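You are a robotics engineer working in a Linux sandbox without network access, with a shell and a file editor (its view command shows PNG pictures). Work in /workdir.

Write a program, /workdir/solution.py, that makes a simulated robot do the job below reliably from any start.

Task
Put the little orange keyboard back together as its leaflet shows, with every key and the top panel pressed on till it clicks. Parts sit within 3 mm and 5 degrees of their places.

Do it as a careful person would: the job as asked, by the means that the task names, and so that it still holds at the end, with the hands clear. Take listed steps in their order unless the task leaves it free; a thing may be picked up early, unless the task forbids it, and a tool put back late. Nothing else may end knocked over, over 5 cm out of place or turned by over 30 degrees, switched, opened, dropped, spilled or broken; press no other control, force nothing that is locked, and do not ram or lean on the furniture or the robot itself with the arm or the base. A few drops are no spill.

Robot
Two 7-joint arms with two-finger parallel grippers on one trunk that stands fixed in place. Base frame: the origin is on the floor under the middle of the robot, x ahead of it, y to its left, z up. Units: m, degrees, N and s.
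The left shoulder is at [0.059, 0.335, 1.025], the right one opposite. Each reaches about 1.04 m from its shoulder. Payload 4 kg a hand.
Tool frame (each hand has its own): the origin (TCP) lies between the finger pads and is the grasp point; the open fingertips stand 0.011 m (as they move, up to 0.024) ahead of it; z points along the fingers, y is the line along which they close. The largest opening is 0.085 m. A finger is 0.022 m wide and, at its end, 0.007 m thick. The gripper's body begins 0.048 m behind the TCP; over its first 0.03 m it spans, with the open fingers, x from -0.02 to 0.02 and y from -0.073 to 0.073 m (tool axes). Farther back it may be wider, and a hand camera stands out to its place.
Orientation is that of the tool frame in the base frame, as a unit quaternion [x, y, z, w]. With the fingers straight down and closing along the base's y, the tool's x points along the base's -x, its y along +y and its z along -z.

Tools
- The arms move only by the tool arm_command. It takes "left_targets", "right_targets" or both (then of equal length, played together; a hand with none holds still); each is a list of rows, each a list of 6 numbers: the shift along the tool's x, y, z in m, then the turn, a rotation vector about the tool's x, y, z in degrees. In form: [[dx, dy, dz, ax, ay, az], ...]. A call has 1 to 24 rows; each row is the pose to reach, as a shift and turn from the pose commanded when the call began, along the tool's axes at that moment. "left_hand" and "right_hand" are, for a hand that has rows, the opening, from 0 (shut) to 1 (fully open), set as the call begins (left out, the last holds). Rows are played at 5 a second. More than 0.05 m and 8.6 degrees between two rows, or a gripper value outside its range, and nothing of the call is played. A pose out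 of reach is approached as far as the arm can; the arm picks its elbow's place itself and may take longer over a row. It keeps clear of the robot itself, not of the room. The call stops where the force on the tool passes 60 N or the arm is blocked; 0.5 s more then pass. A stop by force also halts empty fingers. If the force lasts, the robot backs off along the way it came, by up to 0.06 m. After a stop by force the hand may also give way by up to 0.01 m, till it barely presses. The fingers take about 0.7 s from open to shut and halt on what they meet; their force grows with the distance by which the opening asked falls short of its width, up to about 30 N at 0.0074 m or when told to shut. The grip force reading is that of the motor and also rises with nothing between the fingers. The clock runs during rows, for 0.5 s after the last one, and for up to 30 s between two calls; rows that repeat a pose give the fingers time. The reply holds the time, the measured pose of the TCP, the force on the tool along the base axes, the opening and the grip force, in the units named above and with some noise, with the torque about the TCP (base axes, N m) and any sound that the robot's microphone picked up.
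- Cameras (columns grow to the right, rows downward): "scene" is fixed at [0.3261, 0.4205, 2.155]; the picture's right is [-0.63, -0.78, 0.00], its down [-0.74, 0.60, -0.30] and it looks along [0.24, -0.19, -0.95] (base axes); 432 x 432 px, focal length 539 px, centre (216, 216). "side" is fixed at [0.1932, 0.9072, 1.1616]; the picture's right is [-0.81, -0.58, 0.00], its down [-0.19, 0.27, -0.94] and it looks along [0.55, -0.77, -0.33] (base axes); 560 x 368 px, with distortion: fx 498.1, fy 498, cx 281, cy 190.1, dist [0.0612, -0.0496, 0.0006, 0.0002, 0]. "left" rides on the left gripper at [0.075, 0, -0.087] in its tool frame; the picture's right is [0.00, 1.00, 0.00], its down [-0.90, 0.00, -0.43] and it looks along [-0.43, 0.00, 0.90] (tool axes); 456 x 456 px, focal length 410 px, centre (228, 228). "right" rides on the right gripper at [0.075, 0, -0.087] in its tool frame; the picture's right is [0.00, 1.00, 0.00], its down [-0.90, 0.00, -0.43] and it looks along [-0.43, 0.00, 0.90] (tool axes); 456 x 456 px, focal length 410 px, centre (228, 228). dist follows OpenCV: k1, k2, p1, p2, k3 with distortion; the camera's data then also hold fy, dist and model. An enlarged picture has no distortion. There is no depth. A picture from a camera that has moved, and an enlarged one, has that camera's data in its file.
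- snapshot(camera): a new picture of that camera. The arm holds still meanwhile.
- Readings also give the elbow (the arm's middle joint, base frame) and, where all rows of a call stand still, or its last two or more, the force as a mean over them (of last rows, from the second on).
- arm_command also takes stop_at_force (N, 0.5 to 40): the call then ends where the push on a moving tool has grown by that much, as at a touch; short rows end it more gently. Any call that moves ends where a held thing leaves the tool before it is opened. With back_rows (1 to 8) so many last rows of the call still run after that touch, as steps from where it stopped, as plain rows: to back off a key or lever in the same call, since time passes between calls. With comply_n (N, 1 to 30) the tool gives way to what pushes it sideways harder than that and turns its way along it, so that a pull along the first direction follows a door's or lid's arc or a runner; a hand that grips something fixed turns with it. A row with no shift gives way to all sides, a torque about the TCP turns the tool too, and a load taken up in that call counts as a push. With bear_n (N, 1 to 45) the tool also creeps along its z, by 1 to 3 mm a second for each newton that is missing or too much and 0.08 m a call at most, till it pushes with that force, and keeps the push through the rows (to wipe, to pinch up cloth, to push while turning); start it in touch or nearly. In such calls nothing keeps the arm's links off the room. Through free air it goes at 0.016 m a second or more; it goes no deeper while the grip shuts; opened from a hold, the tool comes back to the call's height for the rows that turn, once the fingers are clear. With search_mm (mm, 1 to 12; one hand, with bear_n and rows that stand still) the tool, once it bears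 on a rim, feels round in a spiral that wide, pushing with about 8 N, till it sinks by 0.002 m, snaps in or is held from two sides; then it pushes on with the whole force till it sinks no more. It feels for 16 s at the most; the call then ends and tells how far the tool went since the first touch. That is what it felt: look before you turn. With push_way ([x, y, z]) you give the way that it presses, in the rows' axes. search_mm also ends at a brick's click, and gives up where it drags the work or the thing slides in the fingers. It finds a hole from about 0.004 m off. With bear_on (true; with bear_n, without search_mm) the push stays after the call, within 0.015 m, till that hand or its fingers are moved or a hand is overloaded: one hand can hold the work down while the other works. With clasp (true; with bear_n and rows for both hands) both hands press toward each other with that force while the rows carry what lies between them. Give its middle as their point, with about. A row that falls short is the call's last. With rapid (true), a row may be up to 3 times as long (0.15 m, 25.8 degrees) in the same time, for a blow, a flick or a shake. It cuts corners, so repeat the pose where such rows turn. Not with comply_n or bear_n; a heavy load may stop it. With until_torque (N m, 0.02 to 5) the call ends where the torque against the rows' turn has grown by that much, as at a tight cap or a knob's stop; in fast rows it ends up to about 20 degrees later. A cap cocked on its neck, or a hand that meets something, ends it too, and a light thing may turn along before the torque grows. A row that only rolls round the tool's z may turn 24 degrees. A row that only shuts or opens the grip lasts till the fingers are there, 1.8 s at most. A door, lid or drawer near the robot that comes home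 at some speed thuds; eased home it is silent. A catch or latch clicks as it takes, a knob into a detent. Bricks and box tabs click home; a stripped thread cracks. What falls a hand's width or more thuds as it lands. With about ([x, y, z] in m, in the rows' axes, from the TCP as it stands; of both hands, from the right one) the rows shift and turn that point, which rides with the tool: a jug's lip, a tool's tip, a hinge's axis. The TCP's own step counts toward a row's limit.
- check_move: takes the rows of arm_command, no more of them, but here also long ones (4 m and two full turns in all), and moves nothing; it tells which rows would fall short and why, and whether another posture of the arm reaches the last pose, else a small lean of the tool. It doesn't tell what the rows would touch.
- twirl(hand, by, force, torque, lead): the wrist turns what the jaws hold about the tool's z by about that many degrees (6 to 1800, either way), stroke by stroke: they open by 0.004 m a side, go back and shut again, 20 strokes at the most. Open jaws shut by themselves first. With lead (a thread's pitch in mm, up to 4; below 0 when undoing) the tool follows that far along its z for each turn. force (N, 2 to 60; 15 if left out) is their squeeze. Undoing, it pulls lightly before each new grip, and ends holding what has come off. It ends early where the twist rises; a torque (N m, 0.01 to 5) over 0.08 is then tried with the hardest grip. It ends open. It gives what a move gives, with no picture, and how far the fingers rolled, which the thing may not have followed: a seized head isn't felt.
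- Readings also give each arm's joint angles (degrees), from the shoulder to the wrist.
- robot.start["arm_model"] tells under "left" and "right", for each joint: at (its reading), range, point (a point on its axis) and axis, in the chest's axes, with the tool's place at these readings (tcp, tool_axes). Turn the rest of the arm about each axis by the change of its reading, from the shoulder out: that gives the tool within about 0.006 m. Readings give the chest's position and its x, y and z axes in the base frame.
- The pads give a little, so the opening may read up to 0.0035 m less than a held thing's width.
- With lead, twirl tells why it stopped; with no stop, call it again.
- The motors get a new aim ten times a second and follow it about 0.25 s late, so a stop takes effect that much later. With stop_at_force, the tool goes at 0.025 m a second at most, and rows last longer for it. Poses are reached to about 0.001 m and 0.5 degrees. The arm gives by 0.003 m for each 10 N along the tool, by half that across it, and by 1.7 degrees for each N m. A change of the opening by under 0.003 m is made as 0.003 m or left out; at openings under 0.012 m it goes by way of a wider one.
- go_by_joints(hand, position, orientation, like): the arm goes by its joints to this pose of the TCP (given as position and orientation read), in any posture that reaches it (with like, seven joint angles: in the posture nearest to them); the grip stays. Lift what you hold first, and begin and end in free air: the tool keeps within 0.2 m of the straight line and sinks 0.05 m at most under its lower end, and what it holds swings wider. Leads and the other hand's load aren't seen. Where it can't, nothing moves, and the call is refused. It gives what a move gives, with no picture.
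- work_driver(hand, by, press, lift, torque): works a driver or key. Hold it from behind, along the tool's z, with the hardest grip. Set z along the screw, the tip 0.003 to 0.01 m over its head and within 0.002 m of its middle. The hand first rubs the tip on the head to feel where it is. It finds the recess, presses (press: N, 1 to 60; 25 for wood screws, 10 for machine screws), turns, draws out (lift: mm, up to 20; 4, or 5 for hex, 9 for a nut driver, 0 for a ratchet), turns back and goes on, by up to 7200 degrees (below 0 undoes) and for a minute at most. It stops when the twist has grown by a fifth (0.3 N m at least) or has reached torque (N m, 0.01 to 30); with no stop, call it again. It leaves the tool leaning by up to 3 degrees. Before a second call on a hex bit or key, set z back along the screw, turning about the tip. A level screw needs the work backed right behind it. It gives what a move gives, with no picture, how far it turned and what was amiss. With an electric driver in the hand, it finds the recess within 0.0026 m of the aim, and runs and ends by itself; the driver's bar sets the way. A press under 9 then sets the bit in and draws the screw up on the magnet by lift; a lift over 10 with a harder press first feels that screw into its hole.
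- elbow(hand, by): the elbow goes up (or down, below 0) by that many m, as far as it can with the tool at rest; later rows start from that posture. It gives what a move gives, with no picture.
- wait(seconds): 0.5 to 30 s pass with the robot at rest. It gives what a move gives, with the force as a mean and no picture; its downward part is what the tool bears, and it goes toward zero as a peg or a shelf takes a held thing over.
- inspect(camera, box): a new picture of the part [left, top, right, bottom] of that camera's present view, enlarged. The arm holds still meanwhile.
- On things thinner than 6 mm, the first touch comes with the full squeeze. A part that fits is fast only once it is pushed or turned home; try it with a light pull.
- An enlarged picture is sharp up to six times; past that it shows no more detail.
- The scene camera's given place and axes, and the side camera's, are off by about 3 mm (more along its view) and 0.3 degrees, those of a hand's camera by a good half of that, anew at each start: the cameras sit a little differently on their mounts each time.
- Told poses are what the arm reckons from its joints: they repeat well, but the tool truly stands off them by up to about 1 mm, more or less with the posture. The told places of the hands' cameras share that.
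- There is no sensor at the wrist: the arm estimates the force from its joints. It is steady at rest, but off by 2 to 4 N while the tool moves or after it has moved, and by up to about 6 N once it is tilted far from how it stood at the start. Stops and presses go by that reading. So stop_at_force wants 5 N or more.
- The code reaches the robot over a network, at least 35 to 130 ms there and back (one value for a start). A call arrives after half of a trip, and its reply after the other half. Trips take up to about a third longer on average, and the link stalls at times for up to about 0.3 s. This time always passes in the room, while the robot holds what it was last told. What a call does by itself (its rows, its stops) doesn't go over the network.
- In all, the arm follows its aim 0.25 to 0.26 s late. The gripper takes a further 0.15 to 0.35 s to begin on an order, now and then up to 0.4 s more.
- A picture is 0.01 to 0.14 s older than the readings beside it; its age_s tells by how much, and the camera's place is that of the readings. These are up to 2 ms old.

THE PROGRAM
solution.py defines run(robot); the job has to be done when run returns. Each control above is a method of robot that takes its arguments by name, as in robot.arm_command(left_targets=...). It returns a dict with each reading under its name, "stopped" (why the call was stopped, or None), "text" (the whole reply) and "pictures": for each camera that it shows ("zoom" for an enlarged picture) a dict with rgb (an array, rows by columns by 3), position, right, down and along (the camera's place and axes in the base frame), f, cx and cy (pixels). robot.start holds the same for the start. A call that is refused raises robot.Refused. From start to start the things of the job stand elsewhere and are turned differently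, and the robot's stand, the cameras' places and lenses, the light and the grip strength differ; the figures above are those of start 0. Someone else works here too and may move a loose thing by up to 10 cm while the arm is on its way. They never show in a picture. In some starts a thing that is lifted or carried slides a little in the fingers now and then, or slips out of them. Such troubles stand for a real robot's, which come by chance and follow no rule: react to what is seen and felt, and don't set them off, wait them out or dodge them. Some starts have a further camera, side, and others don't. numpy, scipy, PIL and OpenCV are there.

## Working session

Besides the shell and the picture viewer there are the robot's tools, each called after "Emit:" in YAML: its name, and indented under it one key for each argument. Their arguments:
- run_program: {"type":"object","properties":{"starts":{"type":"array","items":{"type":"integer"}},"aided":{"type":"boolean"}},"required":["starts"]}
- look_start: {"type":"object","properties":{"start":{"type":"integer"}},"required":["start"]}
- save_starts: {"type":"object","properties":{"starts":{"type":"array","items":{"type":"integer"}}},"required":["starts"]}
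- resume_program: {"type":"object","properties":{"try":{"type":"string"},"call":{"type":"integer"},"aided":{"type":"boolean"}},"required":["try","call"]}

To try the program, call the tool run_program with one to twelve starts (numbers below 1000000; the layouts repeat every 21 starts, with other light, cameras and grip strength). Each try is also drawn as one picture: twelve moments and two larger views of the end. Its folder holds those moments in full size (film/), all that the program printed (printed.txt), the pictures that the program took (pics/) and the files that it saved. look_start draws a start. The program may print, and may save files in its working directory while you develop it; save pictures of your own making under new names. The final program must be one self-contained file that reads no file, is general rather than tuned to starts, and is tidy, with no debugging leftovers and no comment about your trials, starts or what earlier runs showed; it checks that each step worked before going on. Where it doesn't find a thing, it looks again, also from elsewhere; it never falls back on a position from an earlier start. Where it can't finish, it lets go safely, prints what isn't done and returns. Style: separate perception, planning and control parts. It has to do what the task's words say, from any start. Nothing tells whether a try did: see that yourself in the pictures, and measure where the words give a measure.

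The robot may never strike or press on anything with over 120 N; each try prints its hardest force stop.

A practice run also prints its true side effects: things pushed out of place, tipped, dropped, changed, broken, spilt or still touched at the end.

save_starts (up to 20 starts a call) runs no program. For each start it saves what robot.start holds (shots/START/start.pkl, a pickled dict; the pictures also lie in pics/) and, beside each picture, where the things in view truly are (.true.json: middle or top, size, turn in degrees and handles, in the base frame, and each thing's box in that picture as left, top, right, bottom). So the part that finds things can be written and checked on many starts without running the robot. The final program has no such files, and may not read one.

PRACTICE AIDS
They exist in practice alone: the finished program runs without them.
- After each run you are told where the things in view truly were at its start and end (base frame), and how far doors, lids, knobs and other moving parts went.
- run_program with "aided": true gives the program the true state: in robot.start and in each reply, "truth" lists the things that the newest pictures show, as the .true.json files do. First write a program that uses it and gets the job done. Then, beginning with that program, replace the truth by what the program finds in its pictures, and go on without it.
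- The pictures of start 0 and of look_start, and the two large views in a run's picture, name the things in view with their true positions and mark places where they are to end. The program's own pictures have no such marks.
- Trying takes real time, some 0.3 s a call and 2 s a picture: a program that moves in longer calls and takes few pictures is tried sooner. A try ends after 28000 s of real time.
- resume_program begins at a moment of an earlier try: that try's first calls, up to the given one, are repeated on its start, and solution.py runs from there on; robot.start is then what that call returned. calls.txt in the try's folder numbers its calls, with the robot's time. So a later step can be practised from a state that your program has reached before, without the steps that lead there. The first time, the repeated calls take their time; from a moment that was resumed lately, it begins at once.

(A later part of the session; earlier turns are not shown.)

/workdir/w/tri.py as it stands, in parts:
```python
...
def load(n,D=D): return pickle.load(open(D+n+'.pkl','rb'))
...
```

```bash
cd /workdir; cat src/50_control.py src/60_job.py src/90_run.py; cat w/dbg.py w/build.py w/res.py
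```

```text
# ======================================================================================
# Control
# ======================================================================================

class Trouble(Exception):
    """A step did not work out."""


UP = np.array([0.0, 0.0, 1.0])
RESTING_JOINTS = [0, 18, 0, 92, 0, 70, 0]


class Arm:
    """One arm with its gripper and its camera."""

    def __init__(self, robot, hand):
        self.robot, self.hand = robot, hand
        self.side = 1 if hand == "left" else -1
        self.table_z = None     # the table's height as this arm feels it
        self.clicked = False    # whether a click was heard since this was last cleared
        self.read(robot.start)

    def read(self, reply):
        self.pose = shift(*reply[self.hand + "_position"])
        self.pose[:3, :3] = Rotation.from_quat(reply[self.hand + "_orientation"]).as_matrix()
        self.opening = reply[self.hand + "_gripper_width"]
        self.force = np.array(reply[self.hand + "_ft_force"])
        self.joints = np.array(reply[self.hand + "_joint angles"])
        self.clicked |= any(sound in str(reply.get("heard")) for sound in ("snap", "click"))

    @property
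    def tip(self):
        """The middle of the fingertips' lowest edge."""
        return apply(self.pose, (-PAD_HALF, 0, fingertip(self.opening)))

    def play(self, steps, opening=None, **options):
        """Send one call; steps are poses relative to the tool. Tells whether it ran to its end."""
        rows = [untwist(step) for step in steps]
        options[self.hand + "_targets"] = [[*map(float, row[:3]), *map(float, np.degrees(row[3:]))] for row in rows]
        if opening is not None:
            options[self.hand + "_hand"] = float(np.clip(opening / WIDEST, 0, 1))
        reply = self.robot.arm_command(**options)
        self.read(reply)
        if reply.get('heard') or reply["stopped"] or 'short' in reply['text']: log('      !', reply['time'], reply.get('heard'), str(reply["stopped"])[:70], [l[:150] for l in reply['text'].splitlines() if 'short' in l])  #DBG
        return not reply["stopped"]

    def move(self, *goals, opening=None, stride=0.04, **options):
        """Go through the goals in straight lines, easing in and out. Tells whether nothing stopped it."""
        start, poses = self.pose, []
        for origin, goal in zip((start,) + goals, goals):
            step = untwist(inverse(origin) @ goal)
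            count = int(max(np.linalg.norm(step[:3]) / stride, np.degrees(np.linalg.norm(step[3:])) / 7))
            strides = np.ones(1) if count == 0 else np.r_[0.5, np.ones(count), 0.5, 0.15]
            poses += [blend(origin, goal, share) for share in strides.cumsum() / strides.sum()]
        for first in range(0, len(poses), 24):
            batch = poses[first:first + 24]
            if not self.play([inverse(start) @ pose for pose in batch], opening, **options):
                return False
            start, opening = batch[-1], None
        return True

    def miss(self, goal):
        """How far the hand is from a goal; a degree counts as a millimetre."""
        step = untwist(inverse(goal) @ self.pose)
        return max(np.linalg.norm(step[:3]), np.degrees(np.linalg.norm(step[3:])) * MM)

    def reach(self, *goals, **options):
        """Move through free air, and make sure of having got there."""
        if not self.move(*goals, **options) or self.miss(goals[-1]) > 1.5 * MM and not self.move(goals[-1]):
            raise Trouble(f"the {self.hand} arm was stopped on its way")
        if self.miss(goals[-1]) > 4 * MM:
            raise Trouble(f"the {self.hand} arm fell short")

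    def travel(self, goal, level, opening=None):
        """Go to the goal with the TCP above a level, turning by way of straight ahead."""
        start, end = (raised(pose, max(level - pose[2, 3], 0)) for pose in (self.pose, goal))
        if start[2, 3] > self.pose[2, 3] + 0.01:
            self.reach(start)
        goals = [end, goal] if end[2, 3] > goal[2, 3] else [goal]
        if abs(yaw_of(end) - yaw_of(start)) > 120:
            between = (start + end) / 2
            between[:3, :3] = tool_at((0, 0, 0), (yaw_of(start) + yaw_of(end)) / 2, 35, 0)[:3, :3]
            goals.insert(0, between)
        self.reach(*goals, opening=opening)

    def nudge(self, offset, rows=1, opening=None, **options):
        """Shift the commanded pose along the base axes, also while the tool is pressed against something."""
        local = self.pose[:3, :3].T @ offset
        return self.play([shift(*local * (row + 1) / rows) for row in range(rows)], opening, **options)

    def set_opening(self, opening):
        self.play([np.eye(4)], opening)

    def look(self):
        return View(self.robot.snapshot(camera=self.hand)["pictures"][self.hand], self.opening)

    @property
    def wound_up(self):
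        """Whether the wrist or the elbow has wandered far from the resting posture."""
        return np.abs(self.joints[[2, 4, 6]]).max() > 100

    def park(self, level):
        """Go to the resting pose, in the posture that has the elbow up and the wrist unwound."""
        rest = tool_at((0.47, 0.37 * self.side, 1.0), 0, 0, WIDEST)
        if not self.wound_up and abs(yaw_of(self.pose)) < 120:
            self.travel(rest, level)
        elif self.pose[2, 3] < rest[2, 3] - 0.03:
            self.reach(raised(self.pose, rest[2, 3] - self.pose[2, 3]))
        if self.miss(rest) > 4 * MM or np.abs(self.joints - RESTING_JOINTS).max() > 35:
            self.read(self.robot.go_by_joints(hand=self.hand, position=rest[:3, 3].tolist(), like=RESTING_JOINTS,
                                              orientation=Rotation.from_matrix(rest[:3, :3]).as_quat().tolist()))

    def touch_down(self, depth):
        """Go straight down by that much at most. Tells whether the fingers came to rest on something."""
        floor = self.pose[2, 3] - depth
        for _ in range(3):
            if self.move(raised(self.pose, floor - self.pose[2, 3]), stop_at_force=6):
                return False
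            height = self.pose[2, 3]
            self.nudge(-1.5 * MM * UP)
            if height - self.pose[2, 3] < 0.9 * MM:
                return True
        return False

    @property
    def pressing_way(self):
        """The way to command so as to press straight down: under load the arm leans away from its shoulder."""
        inward = (SHOULDERS[self.hand] - self.pose[:3, 3]) * (1, 1, 0)
        way = 0.26 * inward / np.linalg.norm(inward) - UP
        return way / np.linalg.norm(way)

    def bear(self, offset, force, rows=1):
        """Shift the tool while it bears down."""
        return self.nudge(offset, rows, bear_n=force, push_way=(self.pose[:3, :3].T @ self.pressing_way).tolist())

    def press(self, at_rest):
        """Press down in rising steps, with no push sideways, till a click is heard."""
        for force, rows in ((14, 1), (24, 1), (33, 1), (41, 1), (45, 3), (45, 6), (None, 2), (None, 2)):
            felt = self.force - at_rest
            aside = felt * (1, 1, 0) * 0.2 * MM
            if self.clicked or felt[2] > 50:
                return
            if not (self.bear(aside, force, rows) if force else self.nudge(aside + 4 * MM * self.pressing_way, rows)):
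                return
            log('     press', force, self.force - at_rest, self.tip * 1000)  #DBG

    def lift_off(self):
        self.nudge(-0.04 * self.pressing_way, 3)

    def drag(self, legs):
        """Slide what lies under the fingertips along these shifts."""
        for goal in self.pose[:3, 3] + np.cumsum(legs, axis=0):
            for _ in range(3):
                rest = (goal - self.pose[:3, 3]) * (1, 1, 0)
                if self.bear(rest, 12, min(int(np.linalg.norm(rest) / 0.012) + 2, 24)):
                    break
            log('     drag', self.force, self.tip * 1000)  #DBG


# ======================================================================================
# The job
# ======================================================================================

SURVEY_HEIGHT = 0.45
SURVEY_SPOTS = [(0.74, 0.08), (0.74, 0.28), (0.74, 0.48), (0.74, -0.12), (0.74, -0.32),
                (0.60, -0.32), (0.60, -0.12), (0.60, 0.08), (0.60, 0.28), (0.60, 0.48),
                (0.80, 0.56), (0.83, 0.38), (0.80, 0.18), (0.80, -0.2), (0.82, -0.42)]
TRIES = 8


class Job:
    def __init__(self, robot):
        self.arms = {hand: Arm(robot, hand) for hand in SHOULDERS}
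        self.arm = None         # the arm at work; the other is parked
        self.bench = Bench()
        self.held = None
        self.to_do = [(kind, place) for kind, places in LEAFLET for place in places]

    @property
    def travel_level(self):
        return (self.bench.table_z or max(USUAL_TABLE_HEIGHTS)) + 0.11

    def use(self, hand):
        if self.arm not in (None, self.arms[hand]):
            self.arm.park(self.travel_level)
        self.arm = self.arms[hand]
        return self.arm

    # ---- looking ----

    def look_down(self, x, y, height=SURVEY_HEIGHT):
        """A picture from above a spot, or from as near to it as an arm gets."""
        z = (self.bench.table_z or USUAL_TABLE_HEIGHTS[0]) + height
        hands = sorted(SHOULDERS, key=lambda hand: abs(SHOULDERS[hand][1] - y) - 0.3 * (self.arm is self.arms[hand]))
        for back, hand in itertools.product(np.arange(0, 0.3, 0.03), hands):
            tool = camera_at(x - back, y, z, tilt=CAMERA_DOWN + np.degrees(np.arctan(back / height)) / 2)
            if within_reach(hand, [tool]):
                self.use(hand).travel(tool, self.travel_level, WIDEST)
                return self.arm.look()
        raise Trouble("no arm can look at the spot")

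    def missing(self):
        """The kinds of which fewer things are known than the job still needs."""
        needed = ["case"] + [kind for kind, _ in self.to_do]
        known = [thing.kind for thing in self.bench.things]
        return [kind for kind in needed if known.count(kind) < needed.count(kind)]

    def survey(self, spots, enough):
        for x, y in spots:
            view = self.look_down(x, y)
            if self.bench.table_z is None:
                self.bench.measure_height(view)
            if self.bench.table_z is not None:
                self.bench.take_in(view)
            log('survey', view.n, x, y, self.missing())  #DBG
            if enough():
                return

    def search(self, kind, near):
        """Look for a thing that isn't where it was, from there outward."""
        spots = [tuple(near[:2] - (0.03, 0))] + sorted(SURVEY_SPOTS, key=lambda spot: np.linalg.norm(spot - near[:2]))
        self.survey(spots, lambda: kind not in self.missing())

    def feel_table(self, hand):
        """Touch the bare table, to know its height as this arm reckons it."""
        arm, tool = self.use(hand), bare_spot(self.bench, hand)
        if tool is None:
            raise Trouble("no bare spot on the table")
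        arm.travel(raised(tool, 0.03), self.travel_level, 0)
        touched = arm.touch_down(0.045)
        height = arm.tip[2]
        arm.nudge(0.03 * UP, 2)
        if not touched or abs(height - self.bench.table_z) > 0.01:
            raise Trouble("the table isn't where it was seen")
        arm.table_z = height
        log('table', hand, height * 1000, self.bench.table_z * 1000, arm.tip)  #DBG

    def arm_for(self, hand):
        if self.arms[hand].table_z is None:
            self.feel_table(hand)
        return self.use(hand)

    def look_again(self, thing):
        """A picture from where the hand is. If the thing isn't where it was, search for it and start over."""
        view = self.arm.look()
        seen = self.bench.see_again(view, thing)
        log('   again', view.n, thing.kind, seen and (seen.kind, mmdeg(inverse(thing.pose) @ seen.pose), round(seen.support, 2)))  #DBG
        self.bench.replace(thing, seen)
        if seen is None:
            self.search(thing.kind, thing.pose[:3, 3])
        if seen is None or seen.kind != thing.kind or abs(wrap(yaw_of(seen.pose) - yaw_of(thing.pose))) > 10:
            raise Trouble(f"the {thing.kind} doesn't lie as it did")
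        return seen

    # ---- sliding things within reach ----

    def slide(self, thing, is_good, cell):
        plan = plan_drag(self.bench, thing, is_good, cell)
        if plan is None:
            return False
        hand, tool, legs = plan
        log('drag', thing.kind, hand, np.array(legs) * 1000)  #DBG
        arm = self.arm_for(hand)
        from_thing = inverse(grounded(thing.pose, self.bench.table_z)) @ tool
        arm.travel(raised(tool, 0.13), self.travel_level, DRAG_OPENING)
        thing = self.look_again(thing)
        tool = grounded(thing.pose, arm.table_z) @ from_thing
        arm.reach(raised(tool, 0.03))
        if arm.touch_down(0.035) and arm.miss(tool) < 4 * MM:
            start = arm.pose
            arm.drag(legs)
            thing.pose = shift(*(arm.pose - start)[:2, 3]) @ thing.pose
        arm.lift_off()
        self.bench.take_in(self.look_down(*thing.pose[:2, 3], 0.36))
        return True

    def bring_case_within_reach(self, kind, place):
        def is_good(case, spare=0.004):
            return any(hands_for(grip, case @ place @ way, kind, spare) for grip in grips(kind) for way in ways_round(kind))

        if not is_good(self.bench.case.pose, 0) and not self.slide(self.bench.case, is_good, 8 * MM):
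            raise Trouble(f"the {kind}'s place is out of reach")

    def choose(self, kind, place):
        """Plan the taking of a part of this kind, after sliding one within reach if need be."""
        for _ in range(4):
            for wanted in ("case", kind):
                if not any(thing.kind == wanted for thing in self.bench.things):
                    self.search(wanted, np.r_[WORK_MIDDLE, 0])
                if not any(thing.kind == wanted for thing in self.bench.things):
                    raise Trouble(f"no {wanted} is to be seen")
            self.bring_case_within_reach(kind, place)
            goal = self.bench.case.pose @ place
            things = [thing for thing in self.bench.things if thing.kind == kind]
            picks = [pick for pick in (plan_pick(self.bench, thing, place) for thing in things) if pick]
            best = max(picks, default=None, key=lambda pick: pick.merit - 15 * np.linalg.norm((pick.thing.pose - goal)[:2, 3]))
            if best and best.room > ROOM or not things:
                break

            def is_good(pose):
                pick = plan_pick(self.bench, things[0], place, pose, spare=0.02)
                return pick is not None and pick.room > 2 * ROOM

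            if kind not in DRAG_SPOTS or not self.slide(things[0], is_good, 0.02):
                break
        if best is None:
            raise Trouble(f"no {kind} can be taken")
        return best

    # ---- taking a part ----

    def take(self, pick):
        arm, grip, thing = self.arm_for(pick.hand), pick.grip, pick.thing
        log('take', thing.kind, thing.pose[:3, 3] * 1000, yaw_of(thing.pose), pick.hand, 'cost', grip.cost, 'skew', grip.skew, grip.axes[:3, 3] * 1000, 'room', pick.room * 1000)  #DBG
        arm.travel(raised(pick.tool(grounded(thing.pose, arm.table_z)), HOVER), self.travel_level, grip.opening)
        thing = self.look_again(thing)
        tool = pick.tool(grounded(thing.pose, arm.table_z))
        arm.reach(raised(tool, 0.03))
        arrived = arm.move(tool, stop_at_force=8) and (arm.miss(tool) < MM or arm.move(tool, stop_at_force=8))
        view = arm.look()
        seen = fit_pose(view, thing.shape, thing.pose, per_axis(3, 3, 3, 0.4, 0.4, 1), per_axis(3, 3, 3, 0, 0, 1))
        log('   between', view.n, arrived, mmdeg(inverse(tool) @ arm.pose), mmdeg(inverse(thing.pose) @ seen.pose), seen.support)  #DBG
        if not arrived or seen.support < 0.65:
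            arm.reach(raised(arm.pose, HOVER))
            self.look_again(thing)
            raise Trouble(f"the {thing.kind} didn't come between the fingers")
        self.bench.replace(thing)
        arm.set_opening(0)
        self.held = Held(arm.look(), thing.shape, grip)
        if abs(arm.opening - grip.width) > 2.5 * MM or self.held.support < 0.6:
            self.held = None
            arm.set_opening(grip.opening)
            self.search(thing.kind, thing.pose[:3, 3])
            raise Trouble(f"the grip on the {thing.kind} failed")

    # ---- setting it on its pegs ----

    def check_hold(self):
        if abs(self.arm.opening - self.held.grip.width) > 3 * MM:
            raise Trouble(f"the {self.held.shape.kind} left the fingers")

    def carry(self, goal):
        """Lift the held part and bring it over the goal, turning it only once it is under way."""
        arm, level = self.arm, self.arm.table_z + CARRY
        start = raised(arm.pose, level - (arm.pose @ self.held.in_hand)[2, 3])
        end = raised(goal, level - goal[2, 3]) @ inverse(self.held.in_hand)
        arm.move(start, stride=0.02)
        self.check_hold()
        goals = [shift(*(end - start)[:3, 3] / 2) @ start] if abs(yaw_of(end) - yaw_of(start)) > 30 else []
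        arm.move(*goals, end, stride=0.03)
        self.check_hold()

    def sight(self, place, slack):
        """The pose of the held part and that of its place, from one picture."""
        view = self.arm.look()
        part = self.held.see(view)
        if part is None:
            raise Trouble(f"the {self.held.shape.kind} isn't to be seen in the fingers")
        if not self.bench.see_case(view, place, [(part.shape, part.pose)], slack):
            raise Trouble("the case isn't where it was")
        log('   rel', mmdeg(inverse(self.bench.case.pose @ place) @ part.pose))  #DBG
        return part.pose, self.bench.case.pose @ place

    def set_on_pegs(self, place):
        arm, kind = self.arm, self.held.shape.kind
        path = stations(kind)
        self.carry(self.bench.case.pose @ place @ path[0])
        part, goal = self.sight(place, 6)
        for station in path[kind in ("panel", "board"):]:
            arm.move(goal @ station @ inverse(part) @ arm.pose, stop_at_force=8)
            self.check_hold()
            part, goal = self.sight(place, 1)
        arm.set_opening(self.held.grip.width + 4 * MM)
        self.held = None
        arm.reach(raised(arm.pose, 0.03))

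    def inspect(self, shape, place):
        """The part at its place, as seen from above."""
        view = self.look_down(*(self.bench.case.pose @ place)[:2, 3], 0.26)
        if not self.bench.see_case(view, place, [(shape, self.bench.case.pose @ place)], 8):
            raise Trouble("the case isn't where it was")
        return self.bench.see_at_place(view, shape, place)

    def press_home(self, shape, place):
        for spot in press_spots(shape.kind):
            hands = sorted(SHOULDERS, key=lambda hand: self.arms[hand] is not self.arm)
            touch = plan_touch(grounded(self.bench.case.pose, self.arm.table_z) @ place @ spot, 0, hands)
            if touch is None:
                continue
            arm, tool = self.arm_for(touch[0]), touch[1]
            arm.travel(raised(tool, 0.014), self.travel_level - 0.02, 0)
            at_rest, arm.clicked = arm.force, False
            touched = arm.touch_down(0.02)
            log('   touch', touched, (arm.pose - tool)[:3, 3] * 1000)  #DBG
            if touched:
                arm.press(at_rest)
            log('   pressed', arm.clicked, (arm.pose - tool)[:3, 3] * 1000)  #DBG
            arm.lift_off()
            if arm.clicked:
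                return
        raise Trouble(f"the {shape.kind} didn't click")

    def fit_part(self, kind, place):
        pick = self.choose(kind, place)
        if self.arm.wound_up:
            self.arm.park(self.travel_level)
        self.take(pick)
        self.set_on_pegs(pick.place)
        self.inspect(SHAPES[kind], place)
        if kind != "board":
            self.press_home(SHAPES[kind], place)
            self.inspect(SHAPES[kind], place)
        self.bench.seat(SHAPES[kind], place)

    def assemble(self):
        for arm in self.arms.values():
            arm.park(self.travel_level)
        self.survey(SURVEY_SPOTS, lambda: not self.missing())
        while self.to_do:
            for attempt in range(TRIES):
                try:
                    self.fit_part(*self.to_do[0])
                    break
                except Trouble as trouble:
                    log('TROUBLE', trouble)  #DBG
                    if attempt == 2 or self.held or 'click' in str(trouble):
                        raise
            self.to_do.pop(0)

    def clear_hands(self):
        if self.arm:
            self.arm.park(self.travel_level)


def run(robot):
    job = Job(robot)
    try:
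        job.assemble()
    except Trouble as trouble:
        print(f"Not finished: {trouble}. Still to be put on: {', '.join(kind for kind, _ in job.to_do)}.")
    job.clear_hands()
import pickle, time
np.set_printoptions(precision=2, suppress=True, linewidth=170)
def mmdeg(T):
    t = untwist(T); return np.r_[t[:3] * 1000, np.degrees(t[3:])]
_log = open('log.txt', 'w')
def log(*a):
    a = [('%.3f' % x if isinstance(x, (float, np.floating)) else x) for x in a]
    print(*a, file=_log, flush=True)
    if a[0] == 'TROUBLE' or '!!' in a[0]: print(_n[0], *a)
_look = Arm.look
_n = [0]
def _dbg_look(self):
    reply = self.robot.snapshot(camera=self.hand)
    _n[0] += 1
    pic = dict(reply["pictures"][self.hand]); pic['opening'] = self.opening; pic['truth'] = reply.get('truth'); pic['tcp'] = self.pose
    rgb = pic['rgb']; pic['rgb'] = cv2.imencode('.png', rgb)[1]
    pickle.dump(pic, open('v%03d.pkl' % _n[0], 'wb'))
    v = View(reply["pictures"][self.hand], self.opening); v.n = _n[0]
    return v
Arm.look = _dbg_look

_read = Arm.read
_trace = open('trace.txt', 'w')
def _dbg_read(self, reply):
    _read(self, reply)
    import sys as _s
    f = _s._getframe(1); names = []
    while f and len(names) < 7:
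        names.append(f.f_code.co_name); f = f.f_back
    names = [n for n in names if n not in ('play', 'move', 'reach', 'fit_part', 'assemble', 'run', '<module>', '_run_code')][:3]
    print('%6.1f' % reply['time'], self.hand[0], np.round(self.pose[:3, 3] * 1000).astype(int), 'yaw %d' % yaw_of(self.pose), 'w %.1f' % (self.opening * 1000), 'J', np.round(self.joints).astype(int), 'E', np.round(np.array(reply[self.hand + '_elbow']) * 100).astype(int), 'F', np.round(self.force).astype(int), *names, file=_trace, flush=True)
    for l in reply['text'].splitlines():
        if 'leant' in l or 'left the' in l or 'touched' in l: log('      !!', reply['time'], l[:160])
Arm.read = _dbg_read
import sys,glob,re
# usage: build.py [final] [extra.py]
final='final' in sys.argv
src=''.join(open(f).read() for f in sorted(glob.glob('/workdir/src/[0-9]*.py')))
if final:
    src=''.join(l for l in src.splitlines(True) if not l.rstrip().endswith('#DBG'))
else:
    src+='\n\n'+open('/workdir/w/dbg.py').read()
    for f in sys.argv[1:]: src+='\n\n'+open('/workdir/w/'+f).read()
compile(src,'s','exec'); open('/workdir/solution.py','w').write(src); print(len(src.splitlines()),'lines')
_init = Job.__init__
def _resumed(self, robot):
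    _init(self, robot)
    for kind, place in self.to_do[:DONE]:
        self.bench.assembly = self.bench.assembly.joined(SHAPES[kind].moved(place))
    self.to_do = self.to_do[DONE:]
Job.__init__ = _resumed
```

```bash
cd /workdir; cat w/dev.py w/t10.py w/mont.py; ls runs/021_start1 runs/021_start1/film | head -60; python3 - <<'E'
import json,glob
for s in range(0,20):
    f=glob.glob(f'shots/{s}/pics/*scene*.true.json')
    if not f: print(s, glob.glob(f'shots/{s}/*')); continue
    d=json.load(open(f[0]))
    things=d if isinstance(d,list) else d.get('things',d)
    if s==0: print(things[0])
    print(s,[ (t.get('name'),) for t in things if 'key' not in t.get('name')])
E
```

```text
import sys,pickle,glob,json,time,os
_src=''.join(open(f).read() for f in sorted(glob.glob('/workdir/src/[0-8]*.py')))
exec(compile(_src,'/workdir/w/_all.py','exec')); open('/workdir/w/_all.py','w').write(_src)
np.set_printoptions(precision=2,suppress=True,linewidth=170)
sys.path.insert(0,'/workdir/w')
from mont import mont
def lp(f): return pickle.load(open(f,'rb'))
def mmdeg(T):
    t=untwist(T); return np.r_[t[:3]*1000,np.degrees(t[3:])]
def draw(view,items,s=2,others=()):
    im=cv2.resize(view.rgb[...,::-1].astype(np.uint8),None,fx=s,fy=s,interpolation=cv2.INTER_CUBIC)
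    for shape,pose in items:
        m=EdgeModel(view,shape,pose,others)
        if len(m.points)<2: continue
        off,clear,_=m.measure(pose,1.5)
        for p,o,c in zip(m.lay(pose)[0],off,clear):
            cv2.circle(im,tuple(np.round(((p+.5)*s-.5)*8).astype(int)),9,(0,255,0) if c>.3 and abs(o)<1.2 else (0,0,255),-1,cv2.LINE_AA,3)
    cs,_=cv2.findContours(cv2.resize(view.free,None,fx=s,fy=s,interpolation=0),cv2.RETR_LIST,cv2.CHAIN_APPROX_NONE); cv2.drawContours(im,cs,-1,(255,120,0),1)
    return im
def lv(f):
    p=lp(f); p['rgb']=cv2.imdecode(p['rgb'],1); v=View(p,p['opening']); v.n=f[-7:-4]; v.truth=p['truth']; v.tcp=p['tcp']; v.opening=p['opening']
    if isinstance(v.truth,dict): v.truth=v.truth['things']
    return v
def rectify(v,pose,z,xr,yr,s=5,grid=10):
    X,Y=np.meshgrid(np.arange(xr[1],xr[0],-1/s),np.arange(yr[1],yr[0],-1/s),indexing='ij')
    P=apply(pose,np.dstack([X,Y,np.full_like(X,z)])/1000)
    px=v.project(P).astype(np.float32); im=cv2.remap(v.rgb,px[...,0],px[...,1],cv2.INTER_CUBIC).clip(0,255).astype(np.uint8)[...,::-1].copy()
    for x in range(int(np.ceil(xr[0]/grid))*grid,xr[1],grid):
        for y in range(int(np.ceil(yr[0]/grid))*grid,yr[1],grid):
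            cv2.drawMarker(im,(int((yr[1]-y)*s),int((xr[1]-x)*s)),(255,255,0) if x and y else (0,0,255),0,5)
    return im
def optshape(mk,q,obs,iters=5,prior=1.0,spread=None,reach=2.5):
    q=np.array(q,float);n=len(q);q0=q.copy(); spread=ON_TABLE if spread is None else spread
    obs=[(v,P,P) for v,P in obs]
    for it in range(iters):
        sh=mk(q); D=[]
        for i in range(n):
            s2=mk(q+np.eye(n)[i]*0.002); s3=mk(q-np.eye(n)[i]*0.002)
            D.append((s2.points-sh.points)/0.002 if len(s2.points)==len(sh.points) else (sh.points-s3.points)/0.002)
        A=np.eye(n)*prior;b=prior*(q0-q);R=[];SU=[]
        for j,(v,P,P0) in enumerate(obs):
            f=fit_pose(v,sh,flat(P[0,3],P[1,3],P0[2,3],yaw_of(P)),spread); P=f.pose; obs[j]=(v,P,P0); SU.append(f.support)
            m=EdgeModel(v,sh,P); o,c,S=m.measure(P,reach)
            idx=[np.argmin(np.linalg.norm(sh.points-p,axis=1)) for p in m.points]
            J=np.stack([(S[:,:3]*d[idx]).sum(1) for d in D],1); w=c/(1+(o/0.8)**2)
            N=S.T@(S*w[:,None])+np.diag(1/spread**2); K=S.T@(J*w[:,None]); Ni=np.linalg.inv(N)
            A+=J.T@(J*w[:,None])-K.T@Ni@K; b+=J.T@(w*o)-K.T@Ni@(S.T@(w*o)-untwist(inverse(flat(P[0,3],P[1,3],P0[2,3],yaw_of(P)))@P)/spread**2); R.append(np.sqrt(np.average(o**2,weights=c)))
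        q=q+np.linalg.solve(A,b); print(q,'rms %.2f sup %.2f z %.1f'%(np.mean(R),np.mean(SU),np.mean([(P[2,3]-P0[2,3]) for v,P,P0 in obs])*1000))
    return q,[(v,P) for v,P,_ in obs]
def log(*a): print(*[('%.3f' % x if isinstance(x, (float, np.floating)) else x) for x in a])
def assembly(n):
    a=SHAPES['case']
    for k,p in [(k,p) for k,ps in LEAFLET for p in ps][:n]: a=a.joined(SHAPES[k].moved(p))
    return a
exec(open('/workdir/w/dev.py').read())
st=lp('shots/0/start.pkl'); g=grips('black key')[0]
for hand,tools in (('right',[raised(flat(.588,-.386,.74,30)@g.tool,.11),raised(flat(.62,-.42,.74,38)@g.tool,.11),raised(flat(.77,-.39,.74,-21)@g.tool,.11),camera_at(.6,-.32,1.19),camera_at(.82,-.42,1.19),camera_at(.7,.1,1.0),tool_at((.47,-.37,1),0,0,.085),raised(flat(.74,-.15,.74,3)@grips('panel')[0].tool,.1),raised(flat(.74,-.15,.74,183)@grips('panel')[0].tool,.1)]),('left',[raised(flat(.75,.545,.74,-38)@g.tool,.11),raised(flat(.6,.52,.74,-30)@g.tool,.11),camera_at(.6,.48,1.19),raised(flat(.87,.37,.74,-57)@grips('board')[0].tool,.1),camera_at(.7,.0,1.0)])):
    c=Chain(st,hand)
    for T in tools:
        t0=time.time(); q=c.posture(T); P,E=c.place(q); print(hand,T[:3,3],round(yaw_of(T)),q.round(),E,np.round(apart(P,T),4),'%.2fs'%(time.time()-t0))
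import sys,cv2,numpy as np
def mont(files,cols,out,scale=1.0,label=True):
    ims=[cv2.imread(f) if isinstance(f,str) else f for f in files]
    ims=[cv2.resize(i,None,fx=scale,fy=scale,interpolation=cv2.INTER_AREA if scale<1 else cv2.INTER_CUBIC) for i in ims]
    h=max(i.shape[0] for i in ims);w=max(i.shape[1] for i in ims)
    rows=(len(ims)+cols-1)//cols
    M=np.zeros((rows*h,cols*w,3),np.uint8)
    for k,i in enumerate(ims):
        r,c=divmod(k,cols);M[r*h:r*h+i.shape[0],c*w:c*w+i.shape[1]]=i
        if label and isinstance(files[k],str): cv2.putText(M,files[k][-28:],(c*w+3,r*h+12),0,0.4,(0,255,255),1)
    cv2.imwrite(out,M)
if __name__=='__main__':
    mont(sys.argv[4:],int(sys.argv[2]),sys.argv[1],float(sys.argv[3]))
runs/021_start1:
calls.txt
film
film.png
log.txt
pics
printed.txt
solution.py
trace.txt
v001.pkl
v002.pkl
v003.pkl
v004.pkl
v005.pkl
v006.pkl
v007.pkl
v008.pkl
v009.pkl
v010.pkl
v011.pkl
v012.pkl
v013.pkl
v014.pkl
v015.pkl
v016.pkl
v017.pkl
v018.pkl
v019.pkl
v020.pkl
v021.pkl
v022.pkl
v023.pkl
v024.pkl
v025.pkl
v026.pkl
v027.pkl
v028.pkl
v029.pkl
v030.pkl
v031.pkl
v032.pkl
v033.pkl
v034.pkl
v035.pkl
v036.pkl
v037.pkl
v038.pkl
v039.pkl

runs/021_start1/film:
00_0s.png
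01_15s.png
02_38s.png
03_53s.png
04_66s.png
05_86s.png
06_98s.png
07_117s.png
08_133s.png
09_152s.png
{'name': 'keyboard case', 'centre': [0.674, 0.09, 0.764], 'size': [0.22, 0.185, 0.047], 'yaw': -85.0, 'tilt': 0, 'foot_top_z': [0.74, 0.787], 'box': [175, 154, 280, 256]}
0 [('contact board',), ('top panel',)]
1 [('contact board',), ('top panel',)]
2 [('contact board',), ('top panel',)]
3 [('contact board',), ('top panel',)]
4 [('contact board',), ('top panel',)]
5 [('contact board',), ('top panel',)]
6 [('contact board',), ('top panel',)]
7 [('contact board',), ('top panel',)]
8 [('contact board',), ('top panel',)]
9 [('contact board',), ('top panel',)]
10 [('contact board',), ('top panel',)]
11 [('contact board',), ('top panel',)]
12 [('contact board',), ('top panel',)]
13 [('contact board',), ('top panel',)]
14 [('contact board',), ('top panel',)]
15 [('contact board',), ('top panel',)]
16 [('contact board',), ('top panel',)]
17 [('contact board',), ('top panel',)]
18 [('contact board',), ('top panel',)]
19 [('contact board',), ('top panel',)]
```

View /workdir/start0/pics/000_scene.png

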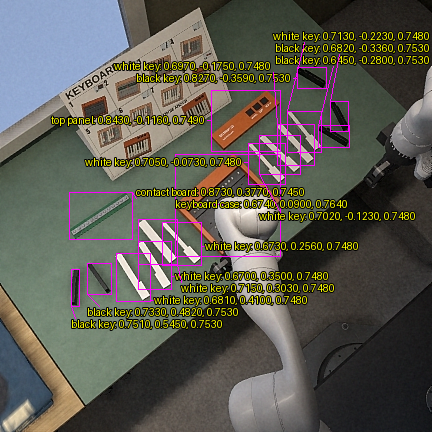

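```bash
cd /workdir; mkdir -p w/bak; cp -r src w/bak/src_a; cat runs/021_start3/log.txt | head -120; cat runs/021_start4/log.txt | tail -20; tail -5 runs/021_start4/trace.txt
```

```text
survey 1 0.740 0.080 ['board', 'black key', 'black key', 'black key', 'black key', 'black key', 'C key', 'C key', 'D key', 'D key', 'D key', 'E key', 'E key', 'end key', 'panel']
survey 2 0.740 0.280 ['black key', 'black key', 'black key', 'black key', 'black key', 'C key', 'C key', 'D key', 'D key', 'D key', 'E key', 'E key', 'panel']
survey 3 0.740 0.480 ['black key', 'black key', 'black key', 'black key', 'black key', 'C key', 'C key', 'D key', 'D key', 'D key', 'E key', 'E key', 'panel']
survey 4 0.740 -0.120 ['black key', 'black key', 'black key', 'black key', 'black key']
survey 5 0.740 -0.320 []
drag board left [[-20.   0.   0.]]
      ! 53.500 None stopped in row 2 (left hand): the force on the tool changed by as much []
table left 740.367 733.973 [0.58 0.24 0.77]
   again 6 board ('board', array([ 1.05, -0.2 ,  0.09, -0.  ,  0.01, -0.1 ]), np.float64(0.94))
drag board left [[-20.   0.   0.]]
   again 8 board ('board', array([ 0.12,  0.08,  0.2 ,  0.02,  0.  , -0.03]), np.float64(0.97))
drag board left [[-20.   0.   0.]]
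   again 10 board ('board', array([ 0.66, -0.05,  0.56, -0.  , -0.  , -0.02]), np.float64(0.94))
      ! 88.700 None stopped in row 1 (left hand): the force on the tool changed by as much []
     drag [2.4 0.4 8.8] [824.23 317.41 751.24]
take board [823.06 316.77 734.48] 86.598 left cost 1.917 skew 25 [0.  0.  3.2] room 11.698
   again 12 board ('board', array([ 0.1 , -0.46,  0.55,  0.01,  0.01, -0.01]), np.float64(0.99))
   between 13 True [-0.36  0.14 -0.29  0.04 -0.12  0.09] [ 0.44  0.15  0.52  0.03 -0.01  0.04] 0.973
   gripped 14 [ 0.77 -0.28 -6.32 -0.07  0.17  0.78] 0.970
   held 15 [-0.01 -0.02  0.03 -0.06  0.04 -0.03] 0.980
   case 15 [ 0.37  0.47  0.67  0.11  0.14 -0.04] 0.928
   rel [ 0.24 -0.7  57.28 -0.15 -0.28  0.23]
   held 16 [ 0.01  0.02 -0.14 -0.04 -0.17 -0.04] 0.983
   case 16 [-0.03  0.04  0.15  0.06 -0.21 -0.  ] 0.908
   rel [-0.08  0.08 11.47 -0.27 -0.21 -0.12]
   held 17 [ 0.03 -0.01 -0.1  -0.02  0.02 -0.01] 0.981
   case 17 [ 0.09  0.07  0.25  0.02 -0.06  0.02] 0.917
   rel [ 0.22  0.11  1.16 -0.14  0.26 -0.16]
   case 18 [-0.81 -0.42 -0.23 -0.22  0.24  0.02] 0.880
   at place 18 [-0.27 -0.16 -0.35 -0.32 -0.13 -0.28] 0.999
take black key [761.86 483.1  734.71] 2.887 left cost 0.000 skew 0 [-28.   0.  14.] room 20.000
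   again 19 black key ('black key', array([ 1.11,  0.23,  0.27,  0.  , -0.02, -0.26]), np.float64(1.0))
   between 20 True [ 0.14  0.39  0.34 -0.08 -0.12  0.28] [-0.1   0.18  0.26  0.07 -0.1   0.01] 0.894
   gripped 21 [-0.27  0.38 -3.96  0.08  0.12  0.93] 0.990
   held 22 [ 0.09 -0.06  0.33 -0.04  0.55  0.06] 0.995
   case 22 [ 1.12 -0.38  0.55 -0.12 -0.02 -0.14] 0.984
   rel [-2.03 -0.17 43.44  0.33  0.72  0.16]
   held 23 [-0.   -0.01  0.31  0.01  0.27  0.05] 0.995
   case 23 [-0.18 -0.06 -0.05 -0.03 -0.02  0.02] 0.973
   rel [-0.05  0.32 29.78 -0.03  0.21  0.2 ]
   held 24 [-0.03  0.    0.38  0.03  0.27  0.03] 1.000
   case 24 [ 0.2  -0.07  0.04  0.04 -0.07  0.02] 0.948
   rel [-0.3   0.03 13.76 -0.22  0.17 -0.31]
   held 25 [-0.01  0.01 -0.13  0.04  0.04  0.01] 0.980
   case 25 [ 0.01  0.18 -0.42  0.05 -0.04 -0.01] 0.939
   rel [-0.23  0.21  5.35  0.27  0.11  0.19]
   case 26 [-0.8  -0.38  0.34 -0.13  0.11 -0.02] 0.947
   at place 26 [ 0.74 -0.1  -4.27  0.1   0.96  0.38] 0.937
      ! 148.900 snap stopped in row 1 (left hand): the force on the tool changed by as much []
   touch True [-0.08 -0.62  0.21]
   pressed True [-0.08 -0.62  0.21]
   case 27 [-0.22  0.18 -0.12 -0.03  0.15  0.02] 0.934
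   at place 27 [ 0.61  0.07 -4.47  0.29  1.23  0.29] 0.921
take black key [631.16 506.01 734.  ] -10.703 left cost 0.000 skew 0 [-28.   0.  14.] room 20.000
   again 28 black key ('black key', array([ 1.09,  0.37,  0.03,  0.01, -0.02, -0.21]), np.float64(1.0))
   between 29 True [0.06 0.57 0.41 0.11 0.16 0.24] [-0.31  0.08  0.89 -0.12 -0.07 -0.13] 0.864
   gripped 30 [-0.49  0.05 -4.86 -0.02  0.13  0.37] 1.000
   held 31 [ 0.03  0.03  0.01 -0.01  0.24  0.01] 1.000
   case 31 [ 1.3   0.13  0.19  0.06 -0.16 -0.07] 0.956
   rel [-2.07 -1.32 46.25 -0.13  0.4  -0.17]
   held 32 [ 0.01  0.03 -0.01  0.03  0.07 -0.  ] 1.000
   case 32 [ 0.    0.26 -0.27  0.04 -0.14 -0.01] 0.950
   rel [ 0.09 -0.08 29.93 -0.3   0.28 -0.09]
   held 33 [-0.   -0.07  0.01  0.05  0.    0.16] 1.000
   case 33 [-0.32 -0.07  0.23  0.04 -0.09  0.08] 0.924
   rel [-0.42  0.02 12.66  0.18  0.18  0.46]
   held 34 [ 0.02 -0.03 -0.06  0.05 -0.05  0.1 ] 0.988
   case 34 [ 0.14 -0.01 -0.31  0.04 -0.06 -0.03] 0.931
   rel [ 0.13  0.12  6.05 -0.   -0.24  0.04]
   case 35 [-1.04 -0.46  0.21 -0.08  0.23  0.02] 0.935
   at place 35 [ 0.78  0.13 -3.43  0.45 -1.38 -0.3 ] 0.974
      ! 177.700 None stopped in row 1 (left hand): the force on the tool changed by as much []
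   touch True [ 1.21 -0.48  1.11]
     press 14 [-2.4  0.1  7.6] [704.71 149.75 787.19]
      ! 180.100 snap None []
     press 24 [ 0.8 -0.1 12.4] [704.43 149.75 786.31]
   pressed True [ 0.41 -0.48  0.01]
   case 36 [-0.21  0.41 -0.15  0.04  0.08 -0.01] 0.923
   at place 36 [-0.45  0.33  0.52  0.46  0.58 -0.01] 0.964
      ! 195.000 None stopped in row 3 (right hand): the force on the tool changed by as muc []
table right 739.911 733.973 [ 0.62 -0.08  0.77]
take black key [ 760.78 -316.81  735.06] 20.810 right cost 0.000 skew 0 [-28.   0.  14.] room 17.607
   again 37 black key ('black key', array([ 2.23,  1.14,  0.32, -0.02, -0.01, -0.02]), np.float64(0.97))
   between 38 True [ 0.17  0.57  0.43 -0.15  0.03  0.15] [ 0.2   0.42  0.29 -0.22  0.03 -0.03] 0.923
   gripped 39 [-0.8  -0.26 -3.57 -0.13  0.13  0.78] 0.949
   held 40 [ 0.11  0.13 -0.16  0.08  0.22 -0.11] 0.947
   case 40 [ 3.49  0.31  0.16 -0.12 -0.15  0.17] 0.912
   rel [-4.07  0.72 44.14  0.17  0.42 -0.06]
   held 41 [ 0.    0.03  0.    0.07  0.04 -0.03] 0.947
   case 41 [ 0.01 -0.01  0.17 -0.03 -0.03 -0.03] 0.914
   rel [-0.27  0.07 29.98 -0.07  0.11 -0.1 ]
   held 42 [-0.01  0.02 -0.02  0.09  0.04  0.02] 0.990
   case 42 [ 0.1   0.1   0.01 -0.04 -0.04 -0.01] 0.893
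   rel [-0.45 -0.38 13.31  0.03  0.2  -0.05]
   held 43 [ 0.03 -0.04  0.07  0.11 -0.25  0.16] 0.968
   case 43 [-0.29  0.21  0.13 -0.02 -0.03  0.  ] 0.890
   rel [ 0.02 -0.08  5.58  0.19 -0.01  0.12]
   case 44 [-1.03 -0.73 -0.95  0.03  0.31  0.1 ] 0.919
   at place 44 [ 0.7   0.13 -3.49  0.15  0.98  0.16] 0.952
      ! 225.100 snap stopped in row 1 (right hand): the force on the tool changed by as muc []
   touch True [-0.21 -0.01  0.26]
   pressed True [-0.21 -0.01  0.26]
   case 45 [-0.05  0.28  0.08  0.02  0.11  0.01] 0.921
   at place 45 [-0.35  0.16  0.51  0.16  0.53  0.43] 0.985
take black key [ 604.12 -309.39  734.25] -23.858 right cost 0.000 skew 0 [-28.   0.  14.] room 17.104
   again 46 black key ('black key', array([ 1.03,  1.28,  0.61,  0.02, -0.03, -1.01]), np.float64(0.98))
   between 47 True [-0.16  0.45  0.68 -0.1   0.26  0.32] [-0.15  0.58  0.63  0.06 -0.09 -0.08] 0.846
   gripped 48 [-0.41  0.09 -3.35  0.06  0.15  0.32] 0.939
   held 49 [ 0.1  -0.19  0.15  0.07  0.38  0.09] 0.920
   case 49 [ 1.25  0.2   0.42  0.05 -0.15 -0.09] 0.912
   rel [-0.56 -0.04 44.26  0.05  0.6  -0.04]
   held 50 [ 0.03 -0.03  0.01  0.06  0.13  0.06] 0.950
   case 50 [ 0.18  0.1   0.09 -0.07 -0.1  -0.  ] 0.909
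   rel [ 0.13 -0.61 29.93 -0.03  0.38  0.04]
   held 51 [ 0.01 -0.07 -0.02  0.04  0.06  0.1 ] 0.930
   case 51 [-0.2  -0.05 -0.04 -0.01  0.   -0.04] 0.908
   rel [-0.12 -0.01 12.6  -0.09 -0.03  0.18]
   held 52 [ 0.08 -0.05 -0.23  0.08 -0.32  0.01] 0.939
   case 52 [ 0.18  0.    0.23 -0.08  0.   -0.03] 0.924
   rel [ 0.16  0.22  5.35  0.06 -0.34  0.19]
   between 8 True [-0.77  0.    0.28 -0.01 -0.12 -0.06] [ 0.28 -0.13  0.46 -0.12  0.14  0.03] 0.988
   gripped 9 [ 0.45  0.23 -6.49 -0.04  0.18  1.62] 0.979
   held 10 [ 0.04 -0.06 -0.09 -0.02  0.02 -0.03] 0.970
   case 10 [ 0.17 -1.33  0.58  0.26  0.1  -0.05] 0.933
   rel [-1.34  0.24 55.4   0.17 -0.09  0.14]
   held 11 [ 0.01  0.02 -0.06 -0.03 -0.1  -0.07] 0.960
   case 11 [ 0.01 -0.04  0.37  0.09 -0.16 -0.01] 0.924
   rel [-0.1   0.14 11.41 -0.09 -0.3   0.13]
   held 12 [ 0.03 -0.02 -0.12  0.01 -0.06  0.01] 0.965
   case 12 [-0.13 -0.02 -0.02 -0.16 -0.32  0.04] 0.979
   rel [-0.16  0.37  1.88 -0.32 -0.18  0.1 ]
   case 13 [ 0.3   1.26 -0.77 -0.11  0.59 -0.  ] 0.897
   at place 13 [ 0.11  0.1  -0.37 -0.23 -0.13 -0.02] 0.999
take black key [712.6  476.96 734.07] -4.563 left cost 0.000 skew 0 [-28.   0.  14.] room 20.000
   again 14 black key ('black key', array([ 1.66, -0.  ,  0.39, -0.02, -0.01,  0.34]), np.float64(0.99))
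   between 15 True [0.27 0.08 0.44 0.12 0.02 0.21] [ 0.46  0.03  0.12 -0.16 -0.07  0.11] 0.899
   gripped 16 [-0.47 -0.2  -4.87 -0.08  0.15 -0.03] 0.988
      !! 105.500 stopped in row 5 (left hand): the held thing left the tool; the commanded pose is now the measured one
      ! 105.500 None stopped in row 5 (left hand): the held thing left the tool; the comman []
TROUBLE the black key left the fingers
 101.0 l [679 480 809] yaw -4 w 22.1 J [-40  50 -29 105 -14  -6  46] E [ 30  54 130] F [-1  0  2] take
 102.8 l [680 479 779] yaw -4 w 22.1 J [-40  54 -29 105 -12 -10  46] E [ 31  55 128] F [-1  0  2] take
 104.0 l [680 479 780] yaw -4 w 11.3 J [-40  54 -29 105 -12 -10  46] E [ 31  55 128] F [-1  0  2] set_opening take
 105.5 l [679 479 836] yaw -4 w 0.0 J [-39  46 -27 105 -14  -3  44] E [ 29  52 132] F [-2  1 -1] carry set_on_pegs
 108.1 l [ 481  369 1010] yaw 0 w 0.0 J [-2 17  5 93 -2 70  7] E [ 18  34 143] F [ 2 -1  0] travel park clear_hands
```

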